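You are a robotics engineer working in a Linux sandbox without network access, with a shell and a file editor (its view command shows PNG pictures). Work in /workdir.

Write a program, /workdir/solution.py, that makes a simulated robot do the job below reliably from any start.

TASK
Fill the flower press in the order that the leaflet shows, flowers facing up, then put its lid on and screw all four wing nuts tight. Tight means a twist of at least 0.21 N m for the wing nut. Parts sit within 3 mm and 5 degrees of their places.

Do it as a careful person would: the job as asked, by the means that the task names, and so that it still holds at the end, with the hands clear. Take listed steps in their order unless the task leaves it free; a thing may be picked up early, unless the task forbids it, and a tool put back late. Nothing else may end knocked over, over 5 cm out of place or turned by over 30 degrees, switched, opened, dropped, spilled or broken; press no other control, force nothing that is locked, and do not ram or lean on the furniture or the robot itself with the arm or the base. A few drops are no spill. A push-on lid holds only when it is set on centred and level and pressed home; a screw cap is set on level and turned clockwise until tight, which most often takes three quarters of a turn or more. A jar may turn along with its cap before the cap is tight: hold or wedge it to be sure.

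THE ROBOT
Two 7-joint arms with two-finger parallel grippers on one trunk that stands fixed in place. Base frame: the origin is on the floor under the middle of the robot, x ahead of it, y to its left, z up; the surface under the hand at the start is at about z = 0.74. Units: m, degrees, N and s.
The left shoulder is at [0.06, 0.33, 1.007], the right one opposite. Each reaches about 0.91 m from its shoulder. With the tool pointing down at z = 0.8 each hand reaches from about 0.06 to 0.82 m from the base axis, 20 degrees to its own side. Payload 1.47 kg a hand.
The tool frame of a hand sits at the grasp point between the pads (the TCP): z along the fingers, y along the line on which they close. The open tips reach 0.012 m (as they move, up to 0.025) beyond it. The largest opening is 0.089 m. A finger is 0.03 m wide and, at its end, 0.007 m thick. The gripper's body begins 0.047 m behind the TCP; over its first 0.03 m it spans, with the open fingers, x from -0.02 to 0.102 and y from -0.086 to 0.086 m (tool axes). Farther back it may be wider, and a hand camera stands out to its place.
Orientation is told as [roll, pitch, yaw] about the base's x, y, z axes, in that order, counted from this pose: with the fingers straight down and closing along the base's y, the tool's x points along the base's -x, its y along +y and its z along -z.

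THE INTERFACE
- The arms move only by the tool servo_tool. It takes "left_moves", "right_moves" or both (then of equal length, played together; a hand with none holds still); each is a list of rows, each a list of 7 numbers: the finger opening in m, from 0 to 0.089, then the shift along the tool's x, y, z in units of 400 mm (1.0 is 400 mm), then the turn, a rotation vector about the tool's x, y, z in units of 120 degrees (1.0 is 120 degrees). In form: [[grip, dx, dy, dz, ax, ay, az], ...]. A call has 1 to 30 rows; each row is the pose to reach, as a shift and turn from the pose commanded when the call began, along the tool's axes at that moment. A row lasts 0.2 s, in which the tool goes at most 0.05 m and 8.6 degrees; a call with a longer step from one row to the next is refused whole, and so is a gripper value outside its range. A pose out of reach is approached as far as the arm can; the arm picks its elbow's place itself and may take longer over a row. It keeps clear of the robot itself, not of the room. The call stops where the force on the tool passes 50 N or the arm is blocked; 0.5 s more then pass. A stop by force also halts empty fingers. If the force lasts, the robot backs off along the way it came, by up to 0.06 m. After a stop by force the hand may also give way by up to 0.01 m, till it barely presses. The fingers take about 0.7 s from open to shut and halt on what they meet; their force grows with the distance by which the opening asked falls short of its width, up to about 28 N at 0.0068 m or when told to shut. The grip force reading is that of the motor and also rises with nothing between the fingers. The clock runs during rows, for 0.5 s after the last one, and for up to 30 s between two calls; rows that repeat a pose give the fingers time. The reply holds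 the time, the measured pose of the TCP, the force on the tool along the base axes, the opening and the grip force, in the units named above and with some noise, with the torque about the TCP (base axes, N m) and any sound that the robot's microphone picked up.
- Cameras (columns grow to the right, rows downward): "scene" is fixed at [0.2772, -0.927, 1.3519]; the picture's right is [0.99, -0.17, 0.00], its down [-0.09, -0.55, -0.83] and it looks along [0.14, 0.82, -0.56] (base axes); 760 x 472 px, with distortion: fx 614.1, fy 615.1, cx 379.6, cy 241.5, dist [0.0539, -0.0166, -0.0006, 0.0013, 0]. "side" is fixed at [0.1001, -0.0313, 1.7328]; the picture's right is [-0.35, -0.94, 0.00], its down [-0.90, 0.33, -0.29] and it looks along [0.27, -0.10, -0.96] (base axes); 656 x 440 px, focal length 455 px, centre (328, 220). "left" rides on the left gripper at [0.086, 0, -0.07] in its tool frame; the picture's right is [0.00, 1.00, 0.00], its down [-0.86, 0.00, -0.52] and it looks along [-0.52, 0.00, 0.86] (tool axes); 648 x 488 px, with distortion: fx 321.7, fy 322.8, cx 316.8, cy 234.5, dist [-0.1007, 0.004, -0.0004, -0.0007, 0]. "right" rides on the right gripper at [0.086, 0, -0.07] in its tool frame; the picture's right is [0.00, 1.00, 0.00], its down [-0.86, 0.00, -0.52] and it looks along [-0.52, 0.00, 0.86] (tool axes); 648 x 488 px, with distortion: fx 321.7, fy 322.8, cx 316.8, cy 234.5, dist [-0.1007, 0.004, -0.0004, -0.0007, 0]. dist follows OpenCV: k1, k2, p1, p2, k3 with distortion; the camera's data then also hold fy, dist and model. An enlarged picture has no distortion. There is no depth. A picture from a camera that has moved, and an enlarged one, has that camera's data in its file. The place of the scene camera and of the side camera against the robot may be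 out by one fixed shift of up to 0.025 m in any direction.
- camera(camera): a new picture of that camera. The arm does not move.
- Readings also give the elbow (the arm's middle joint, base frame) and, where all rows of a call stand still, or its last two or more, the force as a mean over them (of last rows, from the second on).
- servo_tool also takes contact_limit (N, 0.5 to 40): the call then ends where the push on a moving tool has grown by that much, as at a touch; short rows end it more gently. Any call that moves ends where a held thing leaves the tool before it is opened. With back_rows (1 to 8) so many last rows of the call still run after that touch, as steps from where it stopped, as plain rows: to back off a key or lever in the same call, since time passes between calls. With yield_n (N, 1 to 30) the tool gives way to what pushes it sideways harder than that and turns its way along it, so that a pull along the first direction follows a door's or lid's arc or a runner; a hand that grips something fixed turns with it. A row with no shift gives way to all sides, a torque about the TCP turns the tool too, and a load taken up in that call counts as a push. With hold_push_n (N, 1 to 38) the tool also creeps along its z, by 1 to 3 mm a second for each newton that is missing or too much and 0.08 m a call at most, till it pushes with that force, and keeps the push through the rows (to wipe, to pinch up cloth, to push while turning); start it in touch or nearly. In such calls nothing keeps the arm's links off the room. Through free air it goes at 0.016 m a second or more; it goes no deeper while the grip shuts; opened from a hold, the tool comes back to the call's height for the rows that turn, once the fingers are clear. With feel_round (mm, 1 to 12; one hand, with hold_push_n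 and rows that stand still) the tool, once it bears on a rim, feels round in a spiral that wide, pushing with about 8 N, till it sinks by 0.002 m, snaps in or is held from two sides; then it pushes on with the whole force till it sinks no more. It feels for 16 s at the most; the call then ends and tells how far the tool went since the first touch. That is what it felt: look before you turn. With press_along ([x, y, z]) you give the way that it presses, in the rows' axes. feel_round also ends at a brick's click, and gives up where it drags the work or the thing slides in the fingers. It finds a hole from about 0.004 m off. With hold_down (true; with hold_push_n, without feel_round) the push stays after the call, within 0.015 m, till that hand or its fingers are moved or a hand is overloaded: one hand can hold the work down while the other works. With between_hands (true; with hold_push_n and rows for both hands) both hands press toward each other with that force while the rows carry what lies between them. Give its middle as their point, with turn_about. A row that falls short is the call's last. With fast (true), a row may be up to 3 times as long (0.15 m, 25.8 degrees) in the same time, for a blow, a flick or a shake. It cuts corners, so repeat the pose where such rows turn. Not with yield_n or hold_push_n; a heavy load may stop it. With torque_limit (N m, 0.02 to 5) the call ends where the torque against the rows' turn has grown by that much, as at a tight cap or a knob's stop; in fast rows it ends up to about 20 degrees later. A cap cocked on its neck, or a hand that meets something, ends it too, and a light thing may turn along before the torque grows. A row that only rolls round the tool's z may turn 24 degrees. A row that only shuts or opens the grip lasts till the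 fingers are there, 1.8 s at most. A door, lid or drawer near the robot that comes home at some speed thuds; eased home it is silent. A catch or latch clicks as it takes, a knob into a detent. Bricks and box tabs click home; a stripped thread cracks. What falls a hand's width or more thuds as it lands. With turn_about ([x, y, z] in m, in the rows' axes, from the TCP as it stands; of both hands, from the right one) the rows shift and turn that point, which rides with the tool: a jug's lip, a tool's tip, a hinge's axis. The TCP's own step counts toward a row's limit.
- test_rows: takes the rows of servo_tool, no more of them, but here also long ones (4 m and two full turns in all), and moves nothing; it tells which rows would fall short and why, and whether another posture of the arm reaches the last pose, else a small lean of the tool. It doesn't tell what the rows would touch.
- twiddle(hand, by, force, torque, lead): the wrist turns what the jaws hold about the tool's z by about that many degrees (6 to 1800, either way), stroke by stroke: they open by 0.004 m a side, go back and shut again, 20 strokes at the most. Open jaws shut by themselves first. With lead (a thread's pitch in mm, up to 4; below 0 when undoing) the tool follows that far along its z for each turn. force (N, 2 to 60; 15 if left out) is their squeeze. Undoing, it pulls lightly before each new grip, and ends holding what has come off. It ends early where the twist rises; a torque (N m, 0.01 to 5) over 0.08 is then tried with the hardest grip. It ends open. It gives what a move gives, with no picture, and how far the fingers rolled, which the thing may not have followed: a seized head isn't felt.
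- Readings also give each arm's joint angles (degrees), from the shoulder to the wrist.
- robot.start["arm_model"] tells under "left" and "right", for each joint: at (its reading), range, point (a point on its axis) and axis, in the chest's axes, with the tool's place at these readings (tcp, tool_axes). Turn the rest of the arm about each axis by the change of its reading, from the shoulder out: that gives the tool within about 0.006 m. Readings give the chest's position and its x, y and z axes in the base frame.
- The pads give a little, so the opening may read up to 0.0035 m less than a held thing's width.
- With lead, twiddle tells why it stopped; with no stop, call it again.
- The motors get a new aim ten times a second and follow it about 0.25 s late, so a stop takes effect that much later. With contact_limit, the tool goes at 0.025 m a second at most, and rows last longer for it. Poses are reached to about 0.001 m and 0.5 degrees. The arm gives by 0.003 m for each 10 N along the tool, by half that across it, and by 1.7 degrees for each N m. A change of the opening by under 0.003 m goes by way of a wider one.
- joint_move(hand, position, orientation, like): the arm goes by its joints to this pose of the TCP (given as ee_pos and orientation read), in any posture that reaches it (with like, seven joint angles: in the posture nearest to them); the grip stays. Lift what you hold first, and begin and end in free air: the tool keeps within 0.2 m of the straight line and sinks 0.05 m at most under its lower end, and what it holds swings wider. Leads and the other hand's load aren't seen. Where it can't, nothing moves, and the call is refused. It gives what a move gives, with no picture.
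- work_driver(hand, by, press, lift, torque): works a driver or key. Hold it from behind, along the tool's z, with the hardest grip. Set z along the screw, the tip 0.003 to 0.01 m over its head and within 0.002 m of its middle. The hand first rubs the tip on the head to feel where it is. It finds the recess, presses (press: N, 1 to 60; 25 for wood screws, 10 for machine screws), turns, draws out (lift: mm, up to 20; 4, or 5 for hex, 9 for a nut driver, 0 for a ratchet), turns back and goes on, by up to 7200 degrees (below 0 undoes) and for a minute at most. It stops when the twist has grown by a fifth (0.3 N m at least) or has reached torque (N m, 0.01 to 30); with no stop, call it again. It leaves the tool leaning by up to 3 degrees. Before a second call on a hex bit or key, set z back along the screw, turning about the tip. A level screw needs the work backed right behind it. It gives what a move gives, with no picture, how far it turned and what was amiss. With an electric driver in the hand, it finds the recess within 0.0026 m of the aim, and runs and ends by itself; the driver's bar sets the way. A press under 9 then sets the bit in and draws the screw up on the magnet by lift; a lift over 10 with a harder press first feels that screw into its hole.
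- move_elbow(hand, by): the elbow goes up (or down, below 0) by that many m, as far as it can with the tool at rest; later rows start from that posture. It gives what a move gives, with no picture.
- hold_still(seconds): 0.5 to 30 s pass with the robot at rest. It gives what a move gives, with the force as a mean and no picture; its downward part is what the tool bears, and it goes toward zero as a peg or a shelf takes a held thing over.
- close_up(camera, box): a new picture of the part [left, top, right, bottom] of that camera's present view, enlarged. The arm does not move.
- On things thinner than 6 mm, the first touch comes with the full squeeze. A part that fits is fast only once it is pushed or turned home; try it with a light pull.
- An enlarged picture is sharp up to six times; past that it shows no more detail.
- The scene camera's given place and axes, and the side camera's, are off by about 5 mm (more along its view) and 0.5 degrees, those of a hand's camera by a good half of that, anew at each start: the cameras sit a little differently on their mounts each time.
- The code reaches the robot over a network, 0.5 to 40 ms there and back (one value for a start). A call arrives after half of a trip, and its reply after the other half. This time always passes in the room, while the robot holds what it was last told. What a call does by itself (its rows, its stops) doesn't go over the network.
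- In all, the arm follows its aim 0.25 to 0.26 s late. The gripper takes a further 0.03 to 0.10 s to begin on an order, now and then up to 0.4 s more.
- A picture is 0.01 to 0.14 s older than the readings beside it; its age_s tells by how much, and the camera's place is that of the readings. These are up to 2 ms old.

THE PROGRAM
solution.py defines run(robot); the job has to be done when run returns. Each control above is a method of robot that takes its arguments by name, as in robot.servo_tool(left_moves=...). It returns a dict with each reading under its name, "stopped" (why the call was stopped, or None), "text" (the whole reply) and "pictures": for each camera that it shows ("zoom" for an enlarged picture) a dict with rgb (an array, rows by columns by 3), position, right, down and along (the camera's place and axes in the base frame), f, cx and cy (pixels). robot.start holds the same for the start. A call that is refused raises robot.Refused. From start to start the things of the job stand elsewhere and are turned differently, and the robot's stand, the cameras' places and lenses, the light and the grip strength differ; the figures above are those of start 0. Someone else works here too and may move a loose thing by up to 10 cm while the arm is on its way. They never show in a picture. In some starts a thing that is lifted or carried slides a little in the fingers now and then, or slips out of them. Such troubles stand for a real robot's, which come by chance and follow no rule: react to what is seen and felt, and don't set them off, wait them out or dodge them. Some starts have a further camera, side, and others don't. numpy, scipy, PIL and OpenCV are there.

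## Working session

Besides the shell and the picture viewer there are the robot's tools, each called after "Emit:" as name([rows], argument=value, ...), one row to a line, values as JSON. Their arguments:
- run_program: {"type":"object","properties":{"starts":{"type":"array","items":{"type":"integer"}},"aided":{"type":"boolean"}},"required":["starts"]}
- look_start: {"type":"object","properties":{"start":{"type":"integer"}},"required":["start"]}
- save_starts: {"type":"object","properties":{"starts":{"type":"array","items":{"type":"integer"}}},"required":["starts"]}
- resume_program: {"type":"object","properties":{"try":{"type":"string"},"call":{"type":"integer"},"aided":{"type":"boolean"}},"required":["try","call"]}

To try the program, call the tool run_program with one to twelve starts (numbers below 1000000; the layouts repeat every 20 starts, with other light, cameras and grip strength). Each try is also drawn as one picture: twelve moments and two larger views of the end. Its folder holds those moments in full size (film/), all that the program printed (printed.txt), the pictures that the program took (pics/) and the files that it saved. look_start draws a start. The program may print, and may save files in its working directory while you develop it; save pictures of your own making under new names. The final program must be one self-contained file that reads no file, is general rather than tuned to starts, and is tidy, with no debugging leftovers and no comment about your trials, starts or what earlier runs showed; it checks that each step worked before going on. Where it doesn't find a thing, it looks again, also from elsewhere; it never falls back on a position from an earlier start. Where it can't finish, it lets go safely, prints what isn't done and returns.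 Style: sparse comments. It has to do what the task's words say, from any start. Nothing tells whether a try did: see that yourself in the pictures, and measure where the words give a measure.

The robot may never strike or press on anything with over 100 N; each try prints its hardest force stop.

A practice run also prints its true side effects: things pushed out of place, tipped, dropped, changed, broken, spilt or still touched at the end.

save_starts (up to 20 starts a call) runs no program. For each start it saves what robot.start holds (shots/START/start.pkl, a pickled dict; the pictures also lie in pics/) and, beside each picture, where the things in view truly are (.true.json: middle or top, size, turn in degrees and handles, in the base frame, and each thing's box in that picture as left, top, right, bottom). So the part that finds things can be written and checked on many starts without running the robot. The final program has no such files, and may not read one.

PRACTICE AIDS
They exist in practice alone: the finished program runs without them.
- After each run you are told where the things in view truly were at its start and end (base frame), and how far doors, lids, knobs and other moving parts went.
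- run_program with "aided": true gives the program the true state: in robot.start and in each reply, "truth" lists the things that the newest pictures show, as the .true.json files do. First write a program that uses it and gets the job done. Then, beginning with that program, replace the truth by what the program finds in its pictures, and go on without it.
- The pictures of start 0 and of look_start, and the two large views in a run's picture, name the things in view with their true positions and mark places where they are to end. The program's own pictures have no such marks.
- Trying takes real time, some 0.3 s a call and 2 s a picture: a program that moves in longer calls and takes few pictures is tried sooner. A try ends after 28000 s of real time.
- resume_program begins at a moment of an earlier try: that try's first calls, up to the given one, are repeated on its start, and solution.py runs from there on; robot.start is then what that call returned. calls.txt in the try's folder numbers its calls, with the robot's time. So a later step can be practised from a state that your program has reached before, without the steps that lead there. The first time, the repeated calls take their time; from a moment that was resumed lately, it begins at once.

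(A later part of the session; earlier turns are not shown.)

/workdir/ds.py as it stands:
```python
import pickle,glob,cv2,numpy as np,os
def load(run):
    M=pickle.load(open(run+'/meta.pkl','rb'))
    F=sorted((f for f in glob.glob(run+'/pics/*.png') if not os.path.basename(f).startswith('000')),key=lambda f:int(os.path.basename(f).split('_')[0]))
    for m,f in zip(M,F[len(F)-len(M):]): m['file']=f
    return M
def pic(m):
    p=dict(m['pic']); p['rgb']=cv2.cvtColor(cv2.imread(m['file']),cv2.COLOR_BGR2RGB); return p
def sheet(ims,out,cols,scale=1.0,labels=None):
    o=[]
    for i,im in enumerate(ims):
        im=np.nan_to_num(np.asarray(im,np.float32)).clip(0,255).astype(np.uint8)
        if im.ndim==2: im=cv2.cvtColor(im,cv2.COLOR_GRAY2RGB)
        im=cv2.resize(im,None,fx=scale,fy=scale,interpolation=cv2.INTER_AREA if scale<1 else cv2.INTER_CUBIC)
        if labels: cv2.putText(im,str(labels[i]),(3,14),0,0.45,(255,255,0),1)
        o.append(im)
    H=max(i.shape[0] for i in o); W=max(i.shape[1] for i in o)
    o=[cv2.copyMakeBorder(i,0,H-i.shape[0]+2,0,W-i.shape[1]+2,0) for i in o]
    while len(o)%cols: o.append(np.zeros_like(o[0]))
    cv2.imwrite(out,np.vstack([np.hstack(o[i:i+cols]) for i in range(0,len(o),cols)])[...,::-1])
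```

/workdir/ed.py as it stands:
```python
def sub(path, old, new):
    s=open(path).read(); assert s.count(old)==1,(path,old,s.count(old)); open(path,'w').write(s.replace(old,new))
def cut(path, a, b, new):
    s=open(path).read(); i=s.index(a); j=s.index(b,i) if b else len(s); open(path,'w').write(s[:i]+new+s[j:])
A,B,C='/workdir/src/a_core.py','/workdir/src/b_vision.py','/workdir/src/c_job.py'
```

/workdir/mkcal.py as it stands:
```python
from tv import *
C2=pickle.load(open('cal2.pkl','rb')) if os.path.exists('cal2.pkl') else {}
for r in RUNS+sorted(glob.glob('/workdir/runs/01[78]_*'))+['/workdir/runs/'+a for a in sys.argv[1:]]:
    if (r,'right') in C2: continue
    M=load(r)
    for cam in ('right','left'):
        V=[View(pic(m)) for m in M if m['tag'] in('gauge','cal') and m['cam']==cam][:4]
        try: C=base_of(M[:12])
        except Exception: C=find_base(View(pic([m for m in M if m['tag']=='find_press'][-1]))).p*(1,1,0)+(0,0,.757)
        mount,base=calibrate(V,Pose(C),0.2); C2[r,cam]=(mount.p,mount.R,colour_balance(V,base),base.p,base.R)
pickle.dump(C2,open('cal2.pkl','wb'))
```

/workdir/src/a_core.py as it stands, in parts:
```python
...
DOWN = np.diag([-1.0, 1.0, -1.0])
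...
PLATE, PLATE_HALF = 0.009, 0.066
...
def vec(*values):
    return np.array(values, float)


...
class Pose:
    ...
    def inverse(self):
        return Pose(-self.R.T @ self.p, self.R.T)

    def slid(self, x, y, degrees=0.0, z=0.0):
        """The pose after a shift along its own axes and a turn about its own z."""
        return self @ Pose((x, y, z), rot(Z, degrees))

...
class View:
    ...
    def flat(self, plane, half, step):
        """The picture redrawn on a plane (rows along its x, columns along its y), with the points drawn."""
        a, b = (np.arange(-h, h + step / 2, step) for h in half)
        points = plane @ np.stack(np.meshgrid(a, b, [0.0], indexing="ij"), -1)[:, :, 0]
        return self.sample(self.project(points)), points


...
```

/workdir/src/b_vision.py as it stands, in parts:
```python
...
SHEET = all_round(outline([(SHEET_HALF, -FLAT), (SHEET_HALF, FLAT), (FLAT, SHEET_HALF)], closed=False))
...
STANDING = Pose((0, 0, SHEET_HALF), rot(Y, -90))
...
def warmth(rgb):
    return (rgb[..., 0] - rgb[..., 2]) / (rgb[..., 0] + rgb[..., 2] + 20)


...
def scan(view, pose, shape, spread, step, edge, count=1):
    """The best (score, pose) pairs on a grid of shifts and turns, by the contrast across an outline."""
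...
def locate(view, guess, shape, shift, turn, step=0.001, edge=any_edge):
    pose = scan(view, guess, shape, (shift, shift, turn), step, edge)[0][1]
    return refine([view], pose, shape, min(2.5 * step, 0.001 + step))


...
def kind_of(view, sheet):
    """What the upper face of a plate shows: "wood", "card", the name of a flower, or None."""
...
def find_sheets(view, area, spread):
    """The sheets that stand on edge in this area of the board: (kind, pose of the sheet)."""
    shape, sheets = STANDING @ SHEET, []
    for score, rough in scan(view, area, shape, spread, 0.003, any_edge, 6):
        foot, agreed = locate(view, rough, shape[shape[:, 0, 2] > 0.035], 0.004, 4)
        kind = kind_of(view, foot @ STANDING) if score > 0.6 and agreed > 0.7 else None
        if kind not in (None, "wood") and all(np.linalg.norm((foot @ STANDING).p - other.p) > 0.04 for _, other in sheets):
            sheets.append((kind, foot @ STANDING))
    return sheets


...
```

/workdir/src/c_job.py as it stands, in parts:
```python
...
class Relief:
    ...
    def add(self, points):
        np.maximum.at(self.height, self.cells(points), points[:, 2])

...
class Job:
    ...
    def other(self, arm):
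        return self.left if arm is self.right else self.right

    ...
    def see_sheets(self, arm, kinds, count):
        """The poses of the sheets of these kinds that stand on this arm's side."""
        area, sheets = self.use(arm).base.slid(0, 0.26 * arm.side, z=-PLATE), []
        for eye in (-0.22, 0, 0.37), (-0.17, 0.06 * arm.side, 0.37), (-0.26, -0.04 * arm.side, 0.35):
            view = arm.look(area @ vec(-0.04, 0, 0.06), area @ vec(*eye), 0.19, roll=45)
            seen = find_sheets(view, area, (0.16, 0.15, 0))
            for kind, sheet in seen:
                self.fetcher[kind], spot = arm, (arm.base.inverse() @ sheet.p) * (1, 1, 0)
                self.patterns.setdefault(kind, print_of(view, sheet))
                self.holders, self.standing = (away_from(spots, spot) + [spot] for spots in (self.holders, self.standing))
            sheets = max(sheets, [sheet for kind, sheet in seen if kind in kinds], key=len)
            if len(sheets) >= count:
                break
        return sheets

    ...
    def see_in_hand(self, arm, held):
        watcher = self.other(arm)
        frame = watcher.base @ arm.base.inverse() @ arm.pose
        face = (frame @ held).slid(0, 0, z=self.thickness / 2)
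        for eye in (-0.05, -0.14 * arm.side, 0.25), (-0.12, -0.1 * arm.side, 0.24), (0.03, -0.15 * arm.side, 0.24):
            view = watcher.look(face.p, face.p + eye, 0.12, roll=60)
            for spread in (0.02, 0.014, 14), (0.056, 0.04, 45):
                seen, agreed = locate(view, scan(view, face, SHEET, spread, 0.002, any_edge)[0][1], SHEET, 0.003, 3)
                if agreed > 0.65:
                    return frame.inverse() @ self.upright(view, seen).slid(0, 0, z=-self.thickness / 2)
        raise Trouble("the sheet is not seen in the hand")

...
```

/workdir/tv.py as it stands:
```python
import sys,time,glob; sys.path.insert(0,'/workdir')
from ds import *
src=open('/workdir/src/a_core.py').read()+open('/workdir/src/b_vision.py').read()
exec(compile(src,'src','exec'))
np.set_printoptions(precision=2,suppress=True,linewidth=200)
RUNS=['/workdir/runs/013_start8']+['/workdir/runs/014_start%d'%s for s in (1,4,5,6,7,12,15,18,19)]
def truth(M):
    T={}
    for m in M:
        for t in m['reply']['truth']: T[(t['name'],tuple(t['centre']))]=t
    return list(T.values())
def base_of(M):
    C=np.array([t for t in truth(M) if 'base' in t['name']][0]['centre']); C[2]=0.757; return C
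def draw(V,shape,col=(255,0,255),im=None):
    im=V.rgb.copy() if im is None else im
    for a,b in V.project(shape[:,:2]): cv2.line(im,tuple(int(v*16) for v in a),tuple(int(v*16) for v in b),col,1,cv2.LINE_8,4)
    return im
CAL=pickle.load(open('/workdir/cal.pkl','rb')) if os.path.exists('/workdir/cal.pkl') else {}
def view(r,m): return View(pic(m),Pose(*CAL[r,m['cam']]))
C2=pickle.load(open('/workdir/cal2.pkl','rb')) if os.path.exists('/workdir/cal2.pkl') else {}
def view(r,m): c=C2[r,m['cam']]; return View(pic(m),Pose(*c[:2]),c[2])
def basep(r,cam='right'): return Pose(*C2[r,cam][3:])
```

View /workdir/v/a.png

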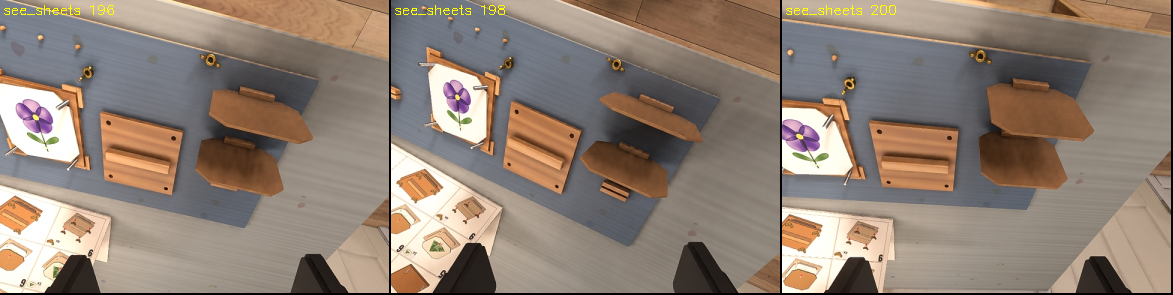

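```bash
cd /workdir && python3 mkcal.py 029_start{160,162,164,166,167,171,173,178} && cat > ts1.py <<'E'
from tv import *
def face_stats(view,sheet):
    face,_=view.flat(sheet,(0.05,0.05),0.002); middle,border=face[8:-8,8:-8],face[10:-10,[0,1,-2,-1]].reshape(-1,3); paper=np.nanmedian(border,0)
    green=np.nan_to_num(middle[...,1])+1
    return warmth(paper),np.median(np.abs(green/cv2.GaussianBlur(green,(0,0),4)-1)),np.median(green)
rows=[]
for r in sorted(glob.glob('/workdir/runs/02[5-9]_*'))[int(sys.argv[1])::2]:
    for m in [m for m in load(r) if m['tag']=='see_sheets' and m['cam']=='left'][:5]:
        V=view(r,m); area=basep(r,'left').slid(0,.26,z=-PLATE); shape=STANDING@SHEET
        T=[t for t in m['reply']['truth'] if 'card' in t['name'] and 85<t['tilt']<95 and abs(t['centre'][2]-.808)<.004]; hit=set()
        for score,rough in scan(V,area,shape,(.16,.15,0),0.003,any_edge,6):
            if score<.5: continue
            foot,ag=locate(V,rough,shape[shape[:,0,2]>0.035],0.004,4); s=foot@STANDING
            d=[np.linalg.norm(s.p-t['centre']) for t in T]+[1]
            if min(d)<.005: hit.add(int(np.argmin(d)))
            rows.append((r[-12:],m['n'],min(d)<.005,score,ag,*face_stats(V,s),kind_of(V,s),round(min(d)*1000)))
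        for k in set(range(len(T)))-hit: rows.append((r[-12:],m['n'],True,0,0,0,0,0,'missed',0))
pickle.dump(rows,open('/tmp/ts1_%s.pkl'%sys.argv[1],'wb'))
E
(timeout 560 python3 ts1.py 0 & timeout 560 python3 ts1.py 1; wait); python3 - <<'E'
import pickle,numpy as np
R=pickle.load(open('/tmp/ts1_0.pkl','rb'))+pickle.load(open('/tmp/ts1_1.pkl','rb'))
T=[r for r in R if r[2]]; F=[r for r in R if not r[2]]; print(len(T),len(F))
f=lambda r:' '.join('%.3f'%v if isinstance(v,(float,np.floating)) else str(v) for v in r)
bad=[r for r in T if not(r[3]>.6 and r[4]>.7 and r[8]=='card')]; print('true rejected',len(bad)); print('\n'.join(map(f,bad[:40])))
print('false near'); print('\n'.join(map(f,[r for r in F if r[3]>.55 and r[4]>.55][:20])))
E
```

```text
Traceback (most recent call last):
  File "/workdir/ts1.py", line 9, in <module>
    V=view(r,m); area=basep(r,'left').slid(0,.26,z=-PLATE); shape=STANDING@SHEET
  File "/workdir/tv.py", line 21, in view
    def view(r,m): c=C2[r,m['cam']]; return View(pic(m),Pose(*c[:2]),c[2])
                     ~~^^^^^^^^^^^^
KeyError: ('/workdir/runs/027_start123', 'left')
Traceback (most recent call last):
  File "<stdin>", line 2, in <module>
FileNotFoundError: [Errno 2] No such file or directory: '/tmp/ts1_1.pkl'
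```

```bash
cd /workdir && sed -i "s/^    for m in \[m for m in load(r) if m\['tag'\]=='see_sheets'/    if (r,'left') not in C2: continue\n&/" ts1.py && timeout 560 python3 ts1.py 1; python3 - <<'E'
import pickle,numpy as np
R=pickle.load(open('/tmp/ts1_0.pkl','rb'))+pickle.load(open('/tmp/ts1_1.pkl','rb'))
T=[r for r in R if r[2]]; F=[r for r in R if not r[2]]; print(len(T),len(F))
f=lambda r:' '.join('%.3f'%v if isinstance(v,(float,np.floating)) else str(v) for v in r)
bad=[r for r in T if not(r[3]>.6 and r[4]>.7 and r[8]=='card')]; print('true rejected',len(bad)); print('\n'.join(map(f,bad[:36])))
print('false near'); print('\n'.join(map(f,[r for r in F if r[3]>.55 and r[4]>.6][:14])))
E
```

```text
290 426
true rejected 44
027_start120 182 True 0 0 0 0 0 missed 0
027_start122 58 True 0.728 1.000 0.313 0.031 45.394 wood 2
027_start122 60 True 0.740 1.000 0.310 0.030 46.443 wood 2
027_start122 177 True 0.582 0.556 0.251 0.006 96.871 card 1
027_start124 198 True 0.579 0.481 0.322 0.005 94.934 card 0
027_start129 57 True 0.778 0.481 0.326 0.012 78.730 card 1
027_start129 57 True 0.754 0.926 0.348 0.035 40.875 wood 2
027_start129 59 True 0.825 0.963 0.343 0.034 47.755 wood 2
027_start129 59 True 0.711 0.556 0.313 0.013 86.441 card 2
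027_start129 61 True 0.697 0.852 0.377 0.051 58.046 wood 2
027_start129 63 True 0.780 0.519 0.329 0.012 76.951 card 1
027_start129 63 True 0.754 0.963 0.349 0.036 39.875 wood 2
027_start129 65 True 0.827 0.963 0.345 0.037 52.158 wood 2
027_start129 65 True 0.735 0.556 0.312 0.011 93.335 card 2
029_start173 91 True 0 0 0 0 0 missed 0
027_start121 192 True 0 0 0 0 0 missed 0
027_start125 58 True 0.808 0.852 0.388 0.037 47.390 wood 1
027_start125 60 True 0.808 0.815 0.382 0.035 52.027 wood 1
027_start125 169 True 0.763 0.704 0.379 0.033 50.154 wood 1
027_start125 186 True 0.621 0.556 0.314 0.006 157.745 card 2
027_start127 74 True 0 0 0 0 0 missed 0
027_start130 157 True 0 0 0 0 0 missed 0
027_start130 159 True 0 0 0 0 0 missed 0
028_start146 143 True 0 0 0 0 0 missed 0
028_start149 66 True 0.708 0.667 0.315 0.008 81.047 card 1
028_start155 66 True 0.789 0.926 0.354 0.040 51.447 wood 1
028_start155 66 True 0.703 0.926 0.360 0.033 45.023 wood 1
028_start155 68 True 0.785 0.815 0.356 0.034 49.430 wood 1
028_start155 68 True 0.777 0.852 0.353 0.030 54.347 wood 1
028_start155 68 True 0.613 0.667 0.336 0.008 97.603 card 5
028_start155 70 True 0.802 0.926 0.358 0.030 59.341 wood 1
028_start155 70 True 0.674 0.963 0.357 0.049 71.778 wood 1
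028_start155 72 True 0.784 0.926 0.352 0.037 54.421 wood 1
028_start155 72 True 0.696 0.852 0.358 0.031 46.205 wood 1
028_start155 74 True 0.776 0.815 0.354 0.034 50.143 wood 1
028_start155 74 True 0 0 0 0 0 missed 0
false near
027_start124 57 False 0.603 0.630 0.368 0.043 120.640 wood 157
027_start124 59 False 0.602 0.667 0.365 0.043 117.850 wood 157
027_start124 157 False 0.569 0.630 0.111 0.088 118.517 None 226
027_start124 196 False 0.601 0.630 0.372 0.045 117.874 wood 156
029_start164 71 False 0.595 0.630 0.364 0.042 140.500 wood 155
029_start164 119 False 0.602 0.630 0.362 0.040 136.818 wood 156
027_start127 72 False 0.603 0.667 -0.037 0.060 157.654 None 121
027_start127 74 False 0.575 0.630 0.031 0.029 144.691 None 120
027_start127 76 False 0.588 0.630 -0.092 0.016 136.798 None 120
029_start171 68 False 0.658 0.630 0.087 0.056 133.872 None 114
029_start178 166 False 0.574 0.630 0.106 0.069 173.804 None 309
```

```bash
cd /workdir && python3 - <<'E'
from ed import *
sub(B,'''        if kind not in (None, "wood") and all(''','''        if kind == "wood":
            kind = "card" if agreed > 0.78 else None
        if kind and all(''')
sub(C,'''            seen = find_sheets(view, area, (0.16, 0.15, 0))
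            for kind, sheet in seen:
''','''            for kind, sheet in find_sheets(view, area, (0.16, 0.15, 0)):
''')
sub(C,'''            sheets = max(sheets, [sheet for kind, sheet in seen if kind in kinds], key=len)
''','''                if kind in kinds:
                    sheets = [other for other in sheets if np.linalg.norm(other.p - sheet.p) > 0.03] + [sheet]
''')
sub(C,"(0.056, 0.04, 45)","(0.07, 0.04, 45)")
E
cat > ts2.py <<'E'
from tv import *
r='/workdir/runs/029_start171'; M=[m for m in load(r) if m['tag']=='see_in_hand' and m['n'] in (289,291,293)]
for m in M:
    V=view(r,m); R=m['reply']; tool=Pose(R['left_ee_pos'],Rotation.from_euler('xyz',R['left_orientation'],degrees=True).as_matrix()@DOWN)
    face=(tool@Pose((.0078,0,.0727),Rotation.from_rotvec((-89.8,6.3,6.3),degrees=True).as_matrix())).slid(0,0,z=.0015)
    T=[t for t in R['truth'] if 'card' in t['name'] and t['centre'][2]>.8]
    for sp in (.056,.04,45),(.07,.04,45):
        t0=time.time(); sc,p=scan(V,face,SHEET,sp,.002,any_edge)[0]; s,a=locate(V,p,SHEET,.003,3); d=face.inverse()@s
        print(m['n'],sp,'%.2f %.2f'%(sc,a),d.p*1000,round(d.yaw),'truth',face.inverse()@vec(*T[0]['centre'])*1000,'%.1fs'%(time.time()-t0))
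E
python3 ts2.py
```

```text
289 (0.056, 0.04, 45) 0.58 0.45 [-20.92 -30.95  -0.  ] 9 truth [-62.19  10.68  -0.78] 2.8s
289 (0.07, 0.04, 45) 0.74 0.80 [-63.08  11.25  -0.  ] 9 truth [-62.19  10.68  -0.78] 4.4s
291 (0.056, 0.04, 45) 0.53 0.32 [-38.68 -27.69   0.  ] 13 truth [-62.09  10.81  -0.73] 2.9s
291 (0.07, 0.04, 45) 0.66 0.75 [-63.08  11.34   0.  ] 9 truth [-62.09  10.81  -0.73] 3.3s
293 (0.056, 0.04, 45) 0.60 0.34 [ -5.55 -30.13   0.  ] -3 truth [-62.19  10.77  -0.82] 2.7s
293 (0.07, 0.04, 45) 0.80 0.93 [-63.16  11.21  -0.  ] 9 truth [-62.19  10.77  -0.82] 3.6s
```

```bash
cd /workdir; ls; cat build.sh; wc -l src/*.py
```

```text
build.sh
cal.pkl
cal2.pkl
dev
drops.pkl
ds.py
ed.py
lg.py
log.txt
m.py
meas.py
mkcal.py
mock.py
mockall.sh
mont.py
pics
runs
shots
show.py
solution.py
src
src_old6
src_old7
src_old8
start0
summ.py
summ2.py
t1.py
t2.py
t3.py
tb.py
tb2.py
tb3.py
tb4.py
tb5.py
tc1.py
tc2.py
tdbg.py
tdbg2.py
tdbg3.py
tl.py
tl2.py
tn.py
tn2.py
tn3.py
tn4.py
tn5.py
to1.py
to2.py
tp0.py
tp1.py
tp2.py
tp3.py
tp4.py
tp5.py
tq1.py
tr1.py
tr2.py
ts1.py
ts2.py
tt1.py
tt2.py
tt3.py
tt4.py
tt5.py
tt6.py
tt7.py
tt8.py
tt9.py
tv.py
tv1.py
tv2.py
tv3.py
tv4.py
tw1.py
tw2.py
v
#!/bin/bash
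cd /workdir
if [ "$1" = final ]; then cat src/a_core.py src/b_vision.py src/c_job.py > solution.py
else cat src/a_core.py src/b_vision.py src/c_job.py dev/hooks.py dev/opts.py ${1:+dev/$1.py} dev/spy.py > solution.py; fi
python3 -m pyflakes solution.py 2>/dev/null | head; python3 -c "import ast;ast.parse(open('solution.py').read())"
  336 src/a_core.py
  413 src/b_vision.py
  899 src/c_job.py
 1648 total
```

```bash
cd /workdir; cat src/a_core.py
```

```text
"""Fill a flower press as its leaflet shows, put its lid on and tighten the four wing nuts."""
import contextlib
import functools
import itertools

import cv2
import numpy as np
from scipy import ndimage
from scipy.optimize import least_squares, minimize
from scipy.spatial.transform import Rotation

X, Y, Z = np.eye(3)
DOWN = np.diag([-1.0, 1.0, -1.0])

# The robot
OPEN = 0.089
TIP, FINGER = 0.0242, 0.0067
WRIST = 0.247
REACH = 0.695
HIGH = 1.02
LENS = np.array([0.086, 0.0, -0.07])
SIGHT = np.array([-0.342, 0.0, 0.940])

# The kit
TABLE = 0.74
BOARD = 0.008
PLATE, PLATE_HALF = 0.009, 0.066
BOLT_AT, BOLT_HEIGHT = 0.053, 0.031
SHEET_HALF, CHAMFER = 0.06, 0.02
CARD, BLOTTER = 0.003, 0.002
PITCH, TORQUE = 0.001, 0.32
SLOT, RATE = 0.008, 22.5
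CORNERS = (-1, -1), (1, 1), (1, -1), (-1, 1)


class Trouble(Exception):
    """A step did not work."""


def vec(*values):
    return np.array(values, float)


def unit(v):
    return v / np.linalg.norm(v)


def rot(axis, degrees):
    return Rotation.from_rotvec(np.radians(degrees) * unit(axis)).as_matrix()


def turn_of(R):
    return np.degrees(Rotation.from_matrix(R).as_rotvec())


def heading(v):
    return np.degrees(np.arctan2(v[1], v[0]))


def wrap(angle, period=360):
    return (angle + period / 2) % period - period / 2


def swing(a, b):
    """The least rotation that takes direction a to direction b."""
    axis = np.cross(a, b)
    if np.linalg.norm(axis) < 1e-9:
        return np.eye(3)
    return rot(axis, np.degrees(np.arctan2(np.linalg.norm(axis), a @ b)))


def tilt(pose):
    return np.degrees(np.arccos(np.clip(pose.R[2, 2], -1, 1)))


def down(yaw):
    return rot(Z, yaw) @ DOWN


class Pose:
    def __init__(self, p=(0, 0, 0), R=np.eye(3)):
        self.p, self.R = np.array(p, float), np.array(R, float)

    def __matmul__(self, other):
        if isinstance(other, Pose):
            return Pose(self @ other.p, self.R @ other.R)
        return other @ self.R.T + self.p

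    def __add__(self, shift):
        return Pose(self.p + shift, self.R)

    def inverse(self):
        return Pose(-self.R.T @ self.p, self.R.T)

    def slid(self, x, y, degrees=0.0, z=0.0):
        """The pose after a shift along its own axes and a turn about its own z."""
        return self @ Pose((x, y, z), rot(Z, degrees))

    @property
    def yaw(self):
        return heading(self.R[:, 0])


class View:
    """A picture with the pose of its camera."""

    def __init__(self, picture, correction=Pose(), balance=1.0):
        self.rgb = cv2.GaussianBlur((picture["rgb"] * balance).astype(np.float32), (0, 0), 0.7)
        axes = np.array([picture["right"], picture["down"], picture["along"]]).T
        self.given = Pose(picture["position"], Rotation.from_matrix(axes).as_matrix())
        self.camera = self.given @ correction
        self.focal = vec(picture["f"], picture.get("fy", picture["f"]))
        self.centre = vec(picture["cx"], picture["cy"])
        self.dist = picture.get("dist", np.zeros(5))

    def project(self, points, camera=None):
        local = (camera or self.camera).inverse() @ points
        x, y = np.moveaxis(local[..., :2] / np.maximum(local[..., 2:], 1e-3), -1, 0)
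        k1, k2, p1, p2, k3 = self.dist
        r2 = np.minimum(x * x + y * y, 2.5)
        k = 1 + r2 * (k1 + r2 * (k2 + r2 * k3))
        bent = [x * k + 2 * p1 * x * y + p2 * (r2 + 2 * x * x), y * k + p1 * (r2 + 2 * y * y) + 2 * p2 * x * y]
        return np.stack(bent, -1) * self.focal + self.centre

    def sample(self, pixels):
        """Colours at these pixels, NaN outside the picture."""
        return cv2.remap(self.rgb, pixels.astype(np.float32), None, cv2.INTER_LINEAR, borderValue=(np.nan,) * 3)

    def flat(self, plane, half, step):
        """The picture redrawn on a plane (rows along its x, columns along its y), with the points drawn."""
        a, b = (np.arange(-h, h + step / 2, step) for h in half)
        points = plane @ np.stack(np.meshgrid(a, b, [0.0], indexing="ij"), -1)[:, :, 0]
        return self.sample(self.project(points)), points


class Arm:
    def __init__(self, robot, name):
        self.robot, self.name = robot, name
        self.side = 1 if name == "left" else -1
        self.shoulder = np.array(robot.start["chest position"]) + vec(0.06, 0.33 * self.side, 0)
        self.correction, self.balance, self.bias, self.base = Pose(), 1.0, np.zeros(3), None
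        self.read(robot.start)
        self.aim, self.opening = self.pose, OPEN

    def read(self, reply):
        R = Rotation.from_euler("xyz", reply[self.name + "_orientation"], degrees=True).as_matrix()
        self.pose = Pose(reply[self.name + "_ee_pos"] + self.bias, R @ DOWN)
        self.width = reply[self.name + "_width"]
        self.force = np.array(reply[self.name + "_ft_force"])
        self.moment = np.array(reply[self.name + "_moment"])
        joints = reply[self.name + "_joint angles"]
        self.last_joint, self.wound = joints[6], abs(joints[0]) > 90 or abs(joints[4]) > 135 or joints[5] < 0
        self.stopped = reply["stopped"]

    def stretch(self, pose):
        return np.linalg.norm(pose @ (-WRIST * Z) - self.shoulder)

    def twist(self, pose, last_joint=0.0):
        """The yaw of a tool pose, counted so that the last joint stands nearest to this angle."""
        yaw = heading((swing(pose.R[:, 2], -Z) @ pose.R @ DOWN)[:, 0])
        middle = heading(pose @ (-WRIST * Z) - self.shoulder) + (180 + last_joint) * self.side
        return middle + wrap(yaw - middle)

    def reaches(self, pose):
        wrist = pose @ (-WRIST * Z) - self.shoulder
        last_joint = self.twist(pose) - heading(wrist) - 180 * self.side
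        clear = wrist[0] > 0.13 and min(np.hypot(wrist[0], wrist[1] + y) for y in (0, 0.66 * self.side)) > 0.2
        return self.stretch(pose) < REACH and clear and abs(last_joint) < 165

    def within_reach(self, pose):
        """The pose, drawn toward the shoulder as far as need be."""
        return pose + max(0, self.stretch(pose) - REACH) * unit(self.shoulder - pose @ (-WRIST * Z))

    def arrived(self, distance, degrees):
        error = self.aim.inverse() @ self.pose
        return np.linalg.norm(error.p) < distance and np.linalg.norm(turn_of(error.R)) < degrees

    def wait(self, seconds):
        self.read(self.robot.hold_still(seconds=seconds))

    def play(self, steps, **limits):
        """Run through (pose, opening) steps; False if a call was stopped."""
        while steps:
            back, rows, last = self.aim.inverse(), [], np.zeros(3)
            for pose, opening in steps[:30]:
                step = back @ pose
                turn = turn_of(step.R)
                if np.linalg.norm(turn - last) > 90:
                    turn -= 360 * unit(turn)
                rows.append([float(v) for v in (opening, *step.p / 0.4, *turn / 120)])
                last = turn
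            (self.aim, self.opening), steps = steps[len(rows) - 1], steps[len(rows):]
            self.read(self.robot.servo_tool(**{self.name + "_moves": rows}, **limits))
            if not self.stopped and not self.arrived(0.003, 2):
                self.wait(1.5)
            if self.stopped or not self.arrived(0.012, 4):
                self.aim = self.pose
                return False
            # Rows count from the commanded pose, which is only known through the measured one.
            error, trust = self.aim.inverse() @ self.pose, 0.2 if self.arrived(0.0025, 2) else 0.9
            self.aim = self.aim @ Pose(trust * error.p, Rotation.from_rotvec(0.6 * turn_of(error.R), True).as_matrix())
        return True

    @staticmethod
    def line(start, goal, turn, step):
        def between(k):
            z = unit(start.R[:, 2] * (1 - k) + goal.R[:, 2] * k)
            return Pose(start.p + (goal.p - start.p) * k, swing(-Z, z) @ down(turn[0] + (turn[1] - turn[0]) * k))

        count = max(1, int(np.ceil(np.linalg.norm(goal.p - start.p) / step)))
        while True:
            poses = [between(k) for k in np.linspace(0, 1, count + 1)]
            largest = max(np.linalg.norm(turn_of(a.R.T @ b.R)) for a, b in zip(poses, poses[1:]))
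            if largest < 8.4:
                return poses[1:]
            count = max(count + 1, int(count * largest / 8.4))

    def attempt(self, *goals, opening=None, step=0.048, rest=0, **limits):
        opening = self.opening if opening is None else opening
        poses, yaw = [self.aim], self.twist(self.aim, self.last_joint)
        for goal in goals:
            turn = self.twist(goal) - yaw
            turn = wrap(turn) if abs(wrap(turn)) < 6 else turn
            poses += self.line(poses[-1], goal, (yaw, yaw + turn), step)
            yaw += turn
        return self.play([(pose, opening) for pose in poses[1:] + poses[-1:] * rest], **limits)

    def move(self, *goals, **options):
        if not self.attempt(*goals, **options):
            raise self.failure()

    def failure(self):
        return Trouble(f"the {self.name} arm did not get through: {self.stopped or 'out of reach'}")

    def settle(self, goal, within=0.0007, tries=5, **options):
        """Go to a pose and aim anew until the hand is measured to be there."""
        self.move(goal, rest=1, **options)
        for _ in range(tries):
            miss = self.pose.p - goal.p
            if np.linalg.norm(miss * (1, 1, 0.6)) < within:
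                break
            again = Pose(self.aim.p - 0.5 * miss, goal.R)
            self.move(again + 0.002 * Z, again, rest=1)

    def touch(self, depth, force=3, step=0.001):
        """Go down until something is met; False if nothing is."""
        self.attempt(self.aim + -depth * Z, step=step, contact_limit=force)
        return bool(self.stopped)

    def press(self, force, steps=None, **limits):
        """Push lightly along the tool, standing still or through these steps."""
        self.play(steps or [(self.aim, self.opening)] * 6, hold_push_n=force, **limits)
        self.aim = self.pose

    def grip(self, opening):
        self.play([(self.aim, opening)])

    def check_grip(self, least, most):
        if not least < self.width < most:
            self.grip(min(most + 0.02, OPEN))
            raise Trouble(f"the {self.name} hand does not hold what it should")

    def high_way(self, goal, height):
        """Poses that lead to a goal with the TCP at this height or above, as far as the arm reaches."""
        return [self.within_reach(p + (height - p.p[2]) * Z) for p in (self.aim, goal) if p.p[2] < height - 0.005] + [goal]

    def travel(self, goal, height, **options):
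        """Go to a pose by a high way; an arm that has wound itself up is unwound at the parking place."""
        if self.wound:
            self.park()
        if not self.attempt(*self.high_way(goal, height), **options):
            if self.stopped:
                raise self.failure()
            self.park()
            self.move(*self.high_way(goal, height), **options)

    def viewpoint(self, target, eye, roll=None):
        """The tool pose that has the camera at eye, or as near as the arm reaches, looking at target.

        At roll 0 the camera is on the shoulder's side of the hand, at 180 on the far side."""
        while True:
            out = (eye - self.shoulder) * vec(1, 1, 0)
            turned = np.interp(np.linalg.norm(out), (0.3, 0.55), (60, 170)) if roll is None else roll
            R = down(heading(out) + self.side * turned)
            R = swing(R @ SIGHT, unit(target - eye)) @ R
            pose = Pose(eye - R @ LENS, R)
            if self.stretch(pose) < REACH:
                return pose
            eye = eye - 0.01 * unit(out)

    def picture(self, target=None, radius=None):
        """The whole view, or an enlarged one of the ball of this radius round the target."""
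        if radius is None:
            reply = self.robot.camera(camera=self.name)
            self.lens = View(reply["pictures"][self.name])
            self.lens.camera = self.pose.inverse() @ self.lens.camera
            return View(reply["pictures"][self.name], self.correction, self.balance)
        local = self.pose.inverse() @ target
        size = vec(*self.lens.rgb.shape[1::-1])
        half = np.minimum(self.lens.focal[0] * radius / np.linalg.norm(local - LENS) * vec(4 / 3, 1), size / 2 - 2)
        middle = np.clip(self.lens.project(local), half + 1, size - half - 1)
        box = [int(v) for v in (*(middle - half), *(middle + half))]
        reply = self.robot.close_up(camera=self.name, box=box)
        return View(reply["pictures"]["zoom"], self.correction, self.balance)

    def wake(self):
        """Take the hand to a known posture, and match its readings to the place given for its camera."""
        self.park()
        self.wait(0.5)
        self.bias = self.bias + self.picture().given.p - self.pose @ LENS

    def look(self, target, eye, radius=None, roll=None, height=0.93):
        self.travel(self.viewpoint(target, eye, roll), height, opening=OPEN, rest=2)
        return self.picture(target, radius)

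    def fly(self, goal, posture):
        """Go through free air to a pose, by the joints if possible, so that the arm unwinds."""
        if self.aim.p[2] < HIGH - 0.02:
            self.attempt(self.within_reach(self.aim + (HIGH - self.aim.p[2]) * Z))
            if self.stopped or self.pose.p[2] < 0.9:
                raise self.failure()
        angles = Rotation.from_matrix(goal.R @ DOWN).as_euler("xyz", degrees=True)
        try:
            self.read(self.robot.joint_move(hand=self.name, position=goal.p.tolist(), orientation=angles.tolist(),
                                            like=list(posture)))
            self.aim = goal if not self.stopped else self.pose
        except self.robot.Refused:
            self.move(goal)

    def park(self):
        place = Pose(self.shoulder + vec(0.34, 0.18 * self.side, 0.06), down(150 * self.side))
        if self.wound or np.linalg.norm(self.aim.p - place.p) > 0.01:
            self.attempt(*self.high_way(Pose(place.p, swing(self.aim.R[:, 2], -Z) @ self.aim.R), 0.98))
            if self.stopped:
                raise self.failure()
            self.fly(place, (-28, 0, 0, 110, 0, 70, -58))
```

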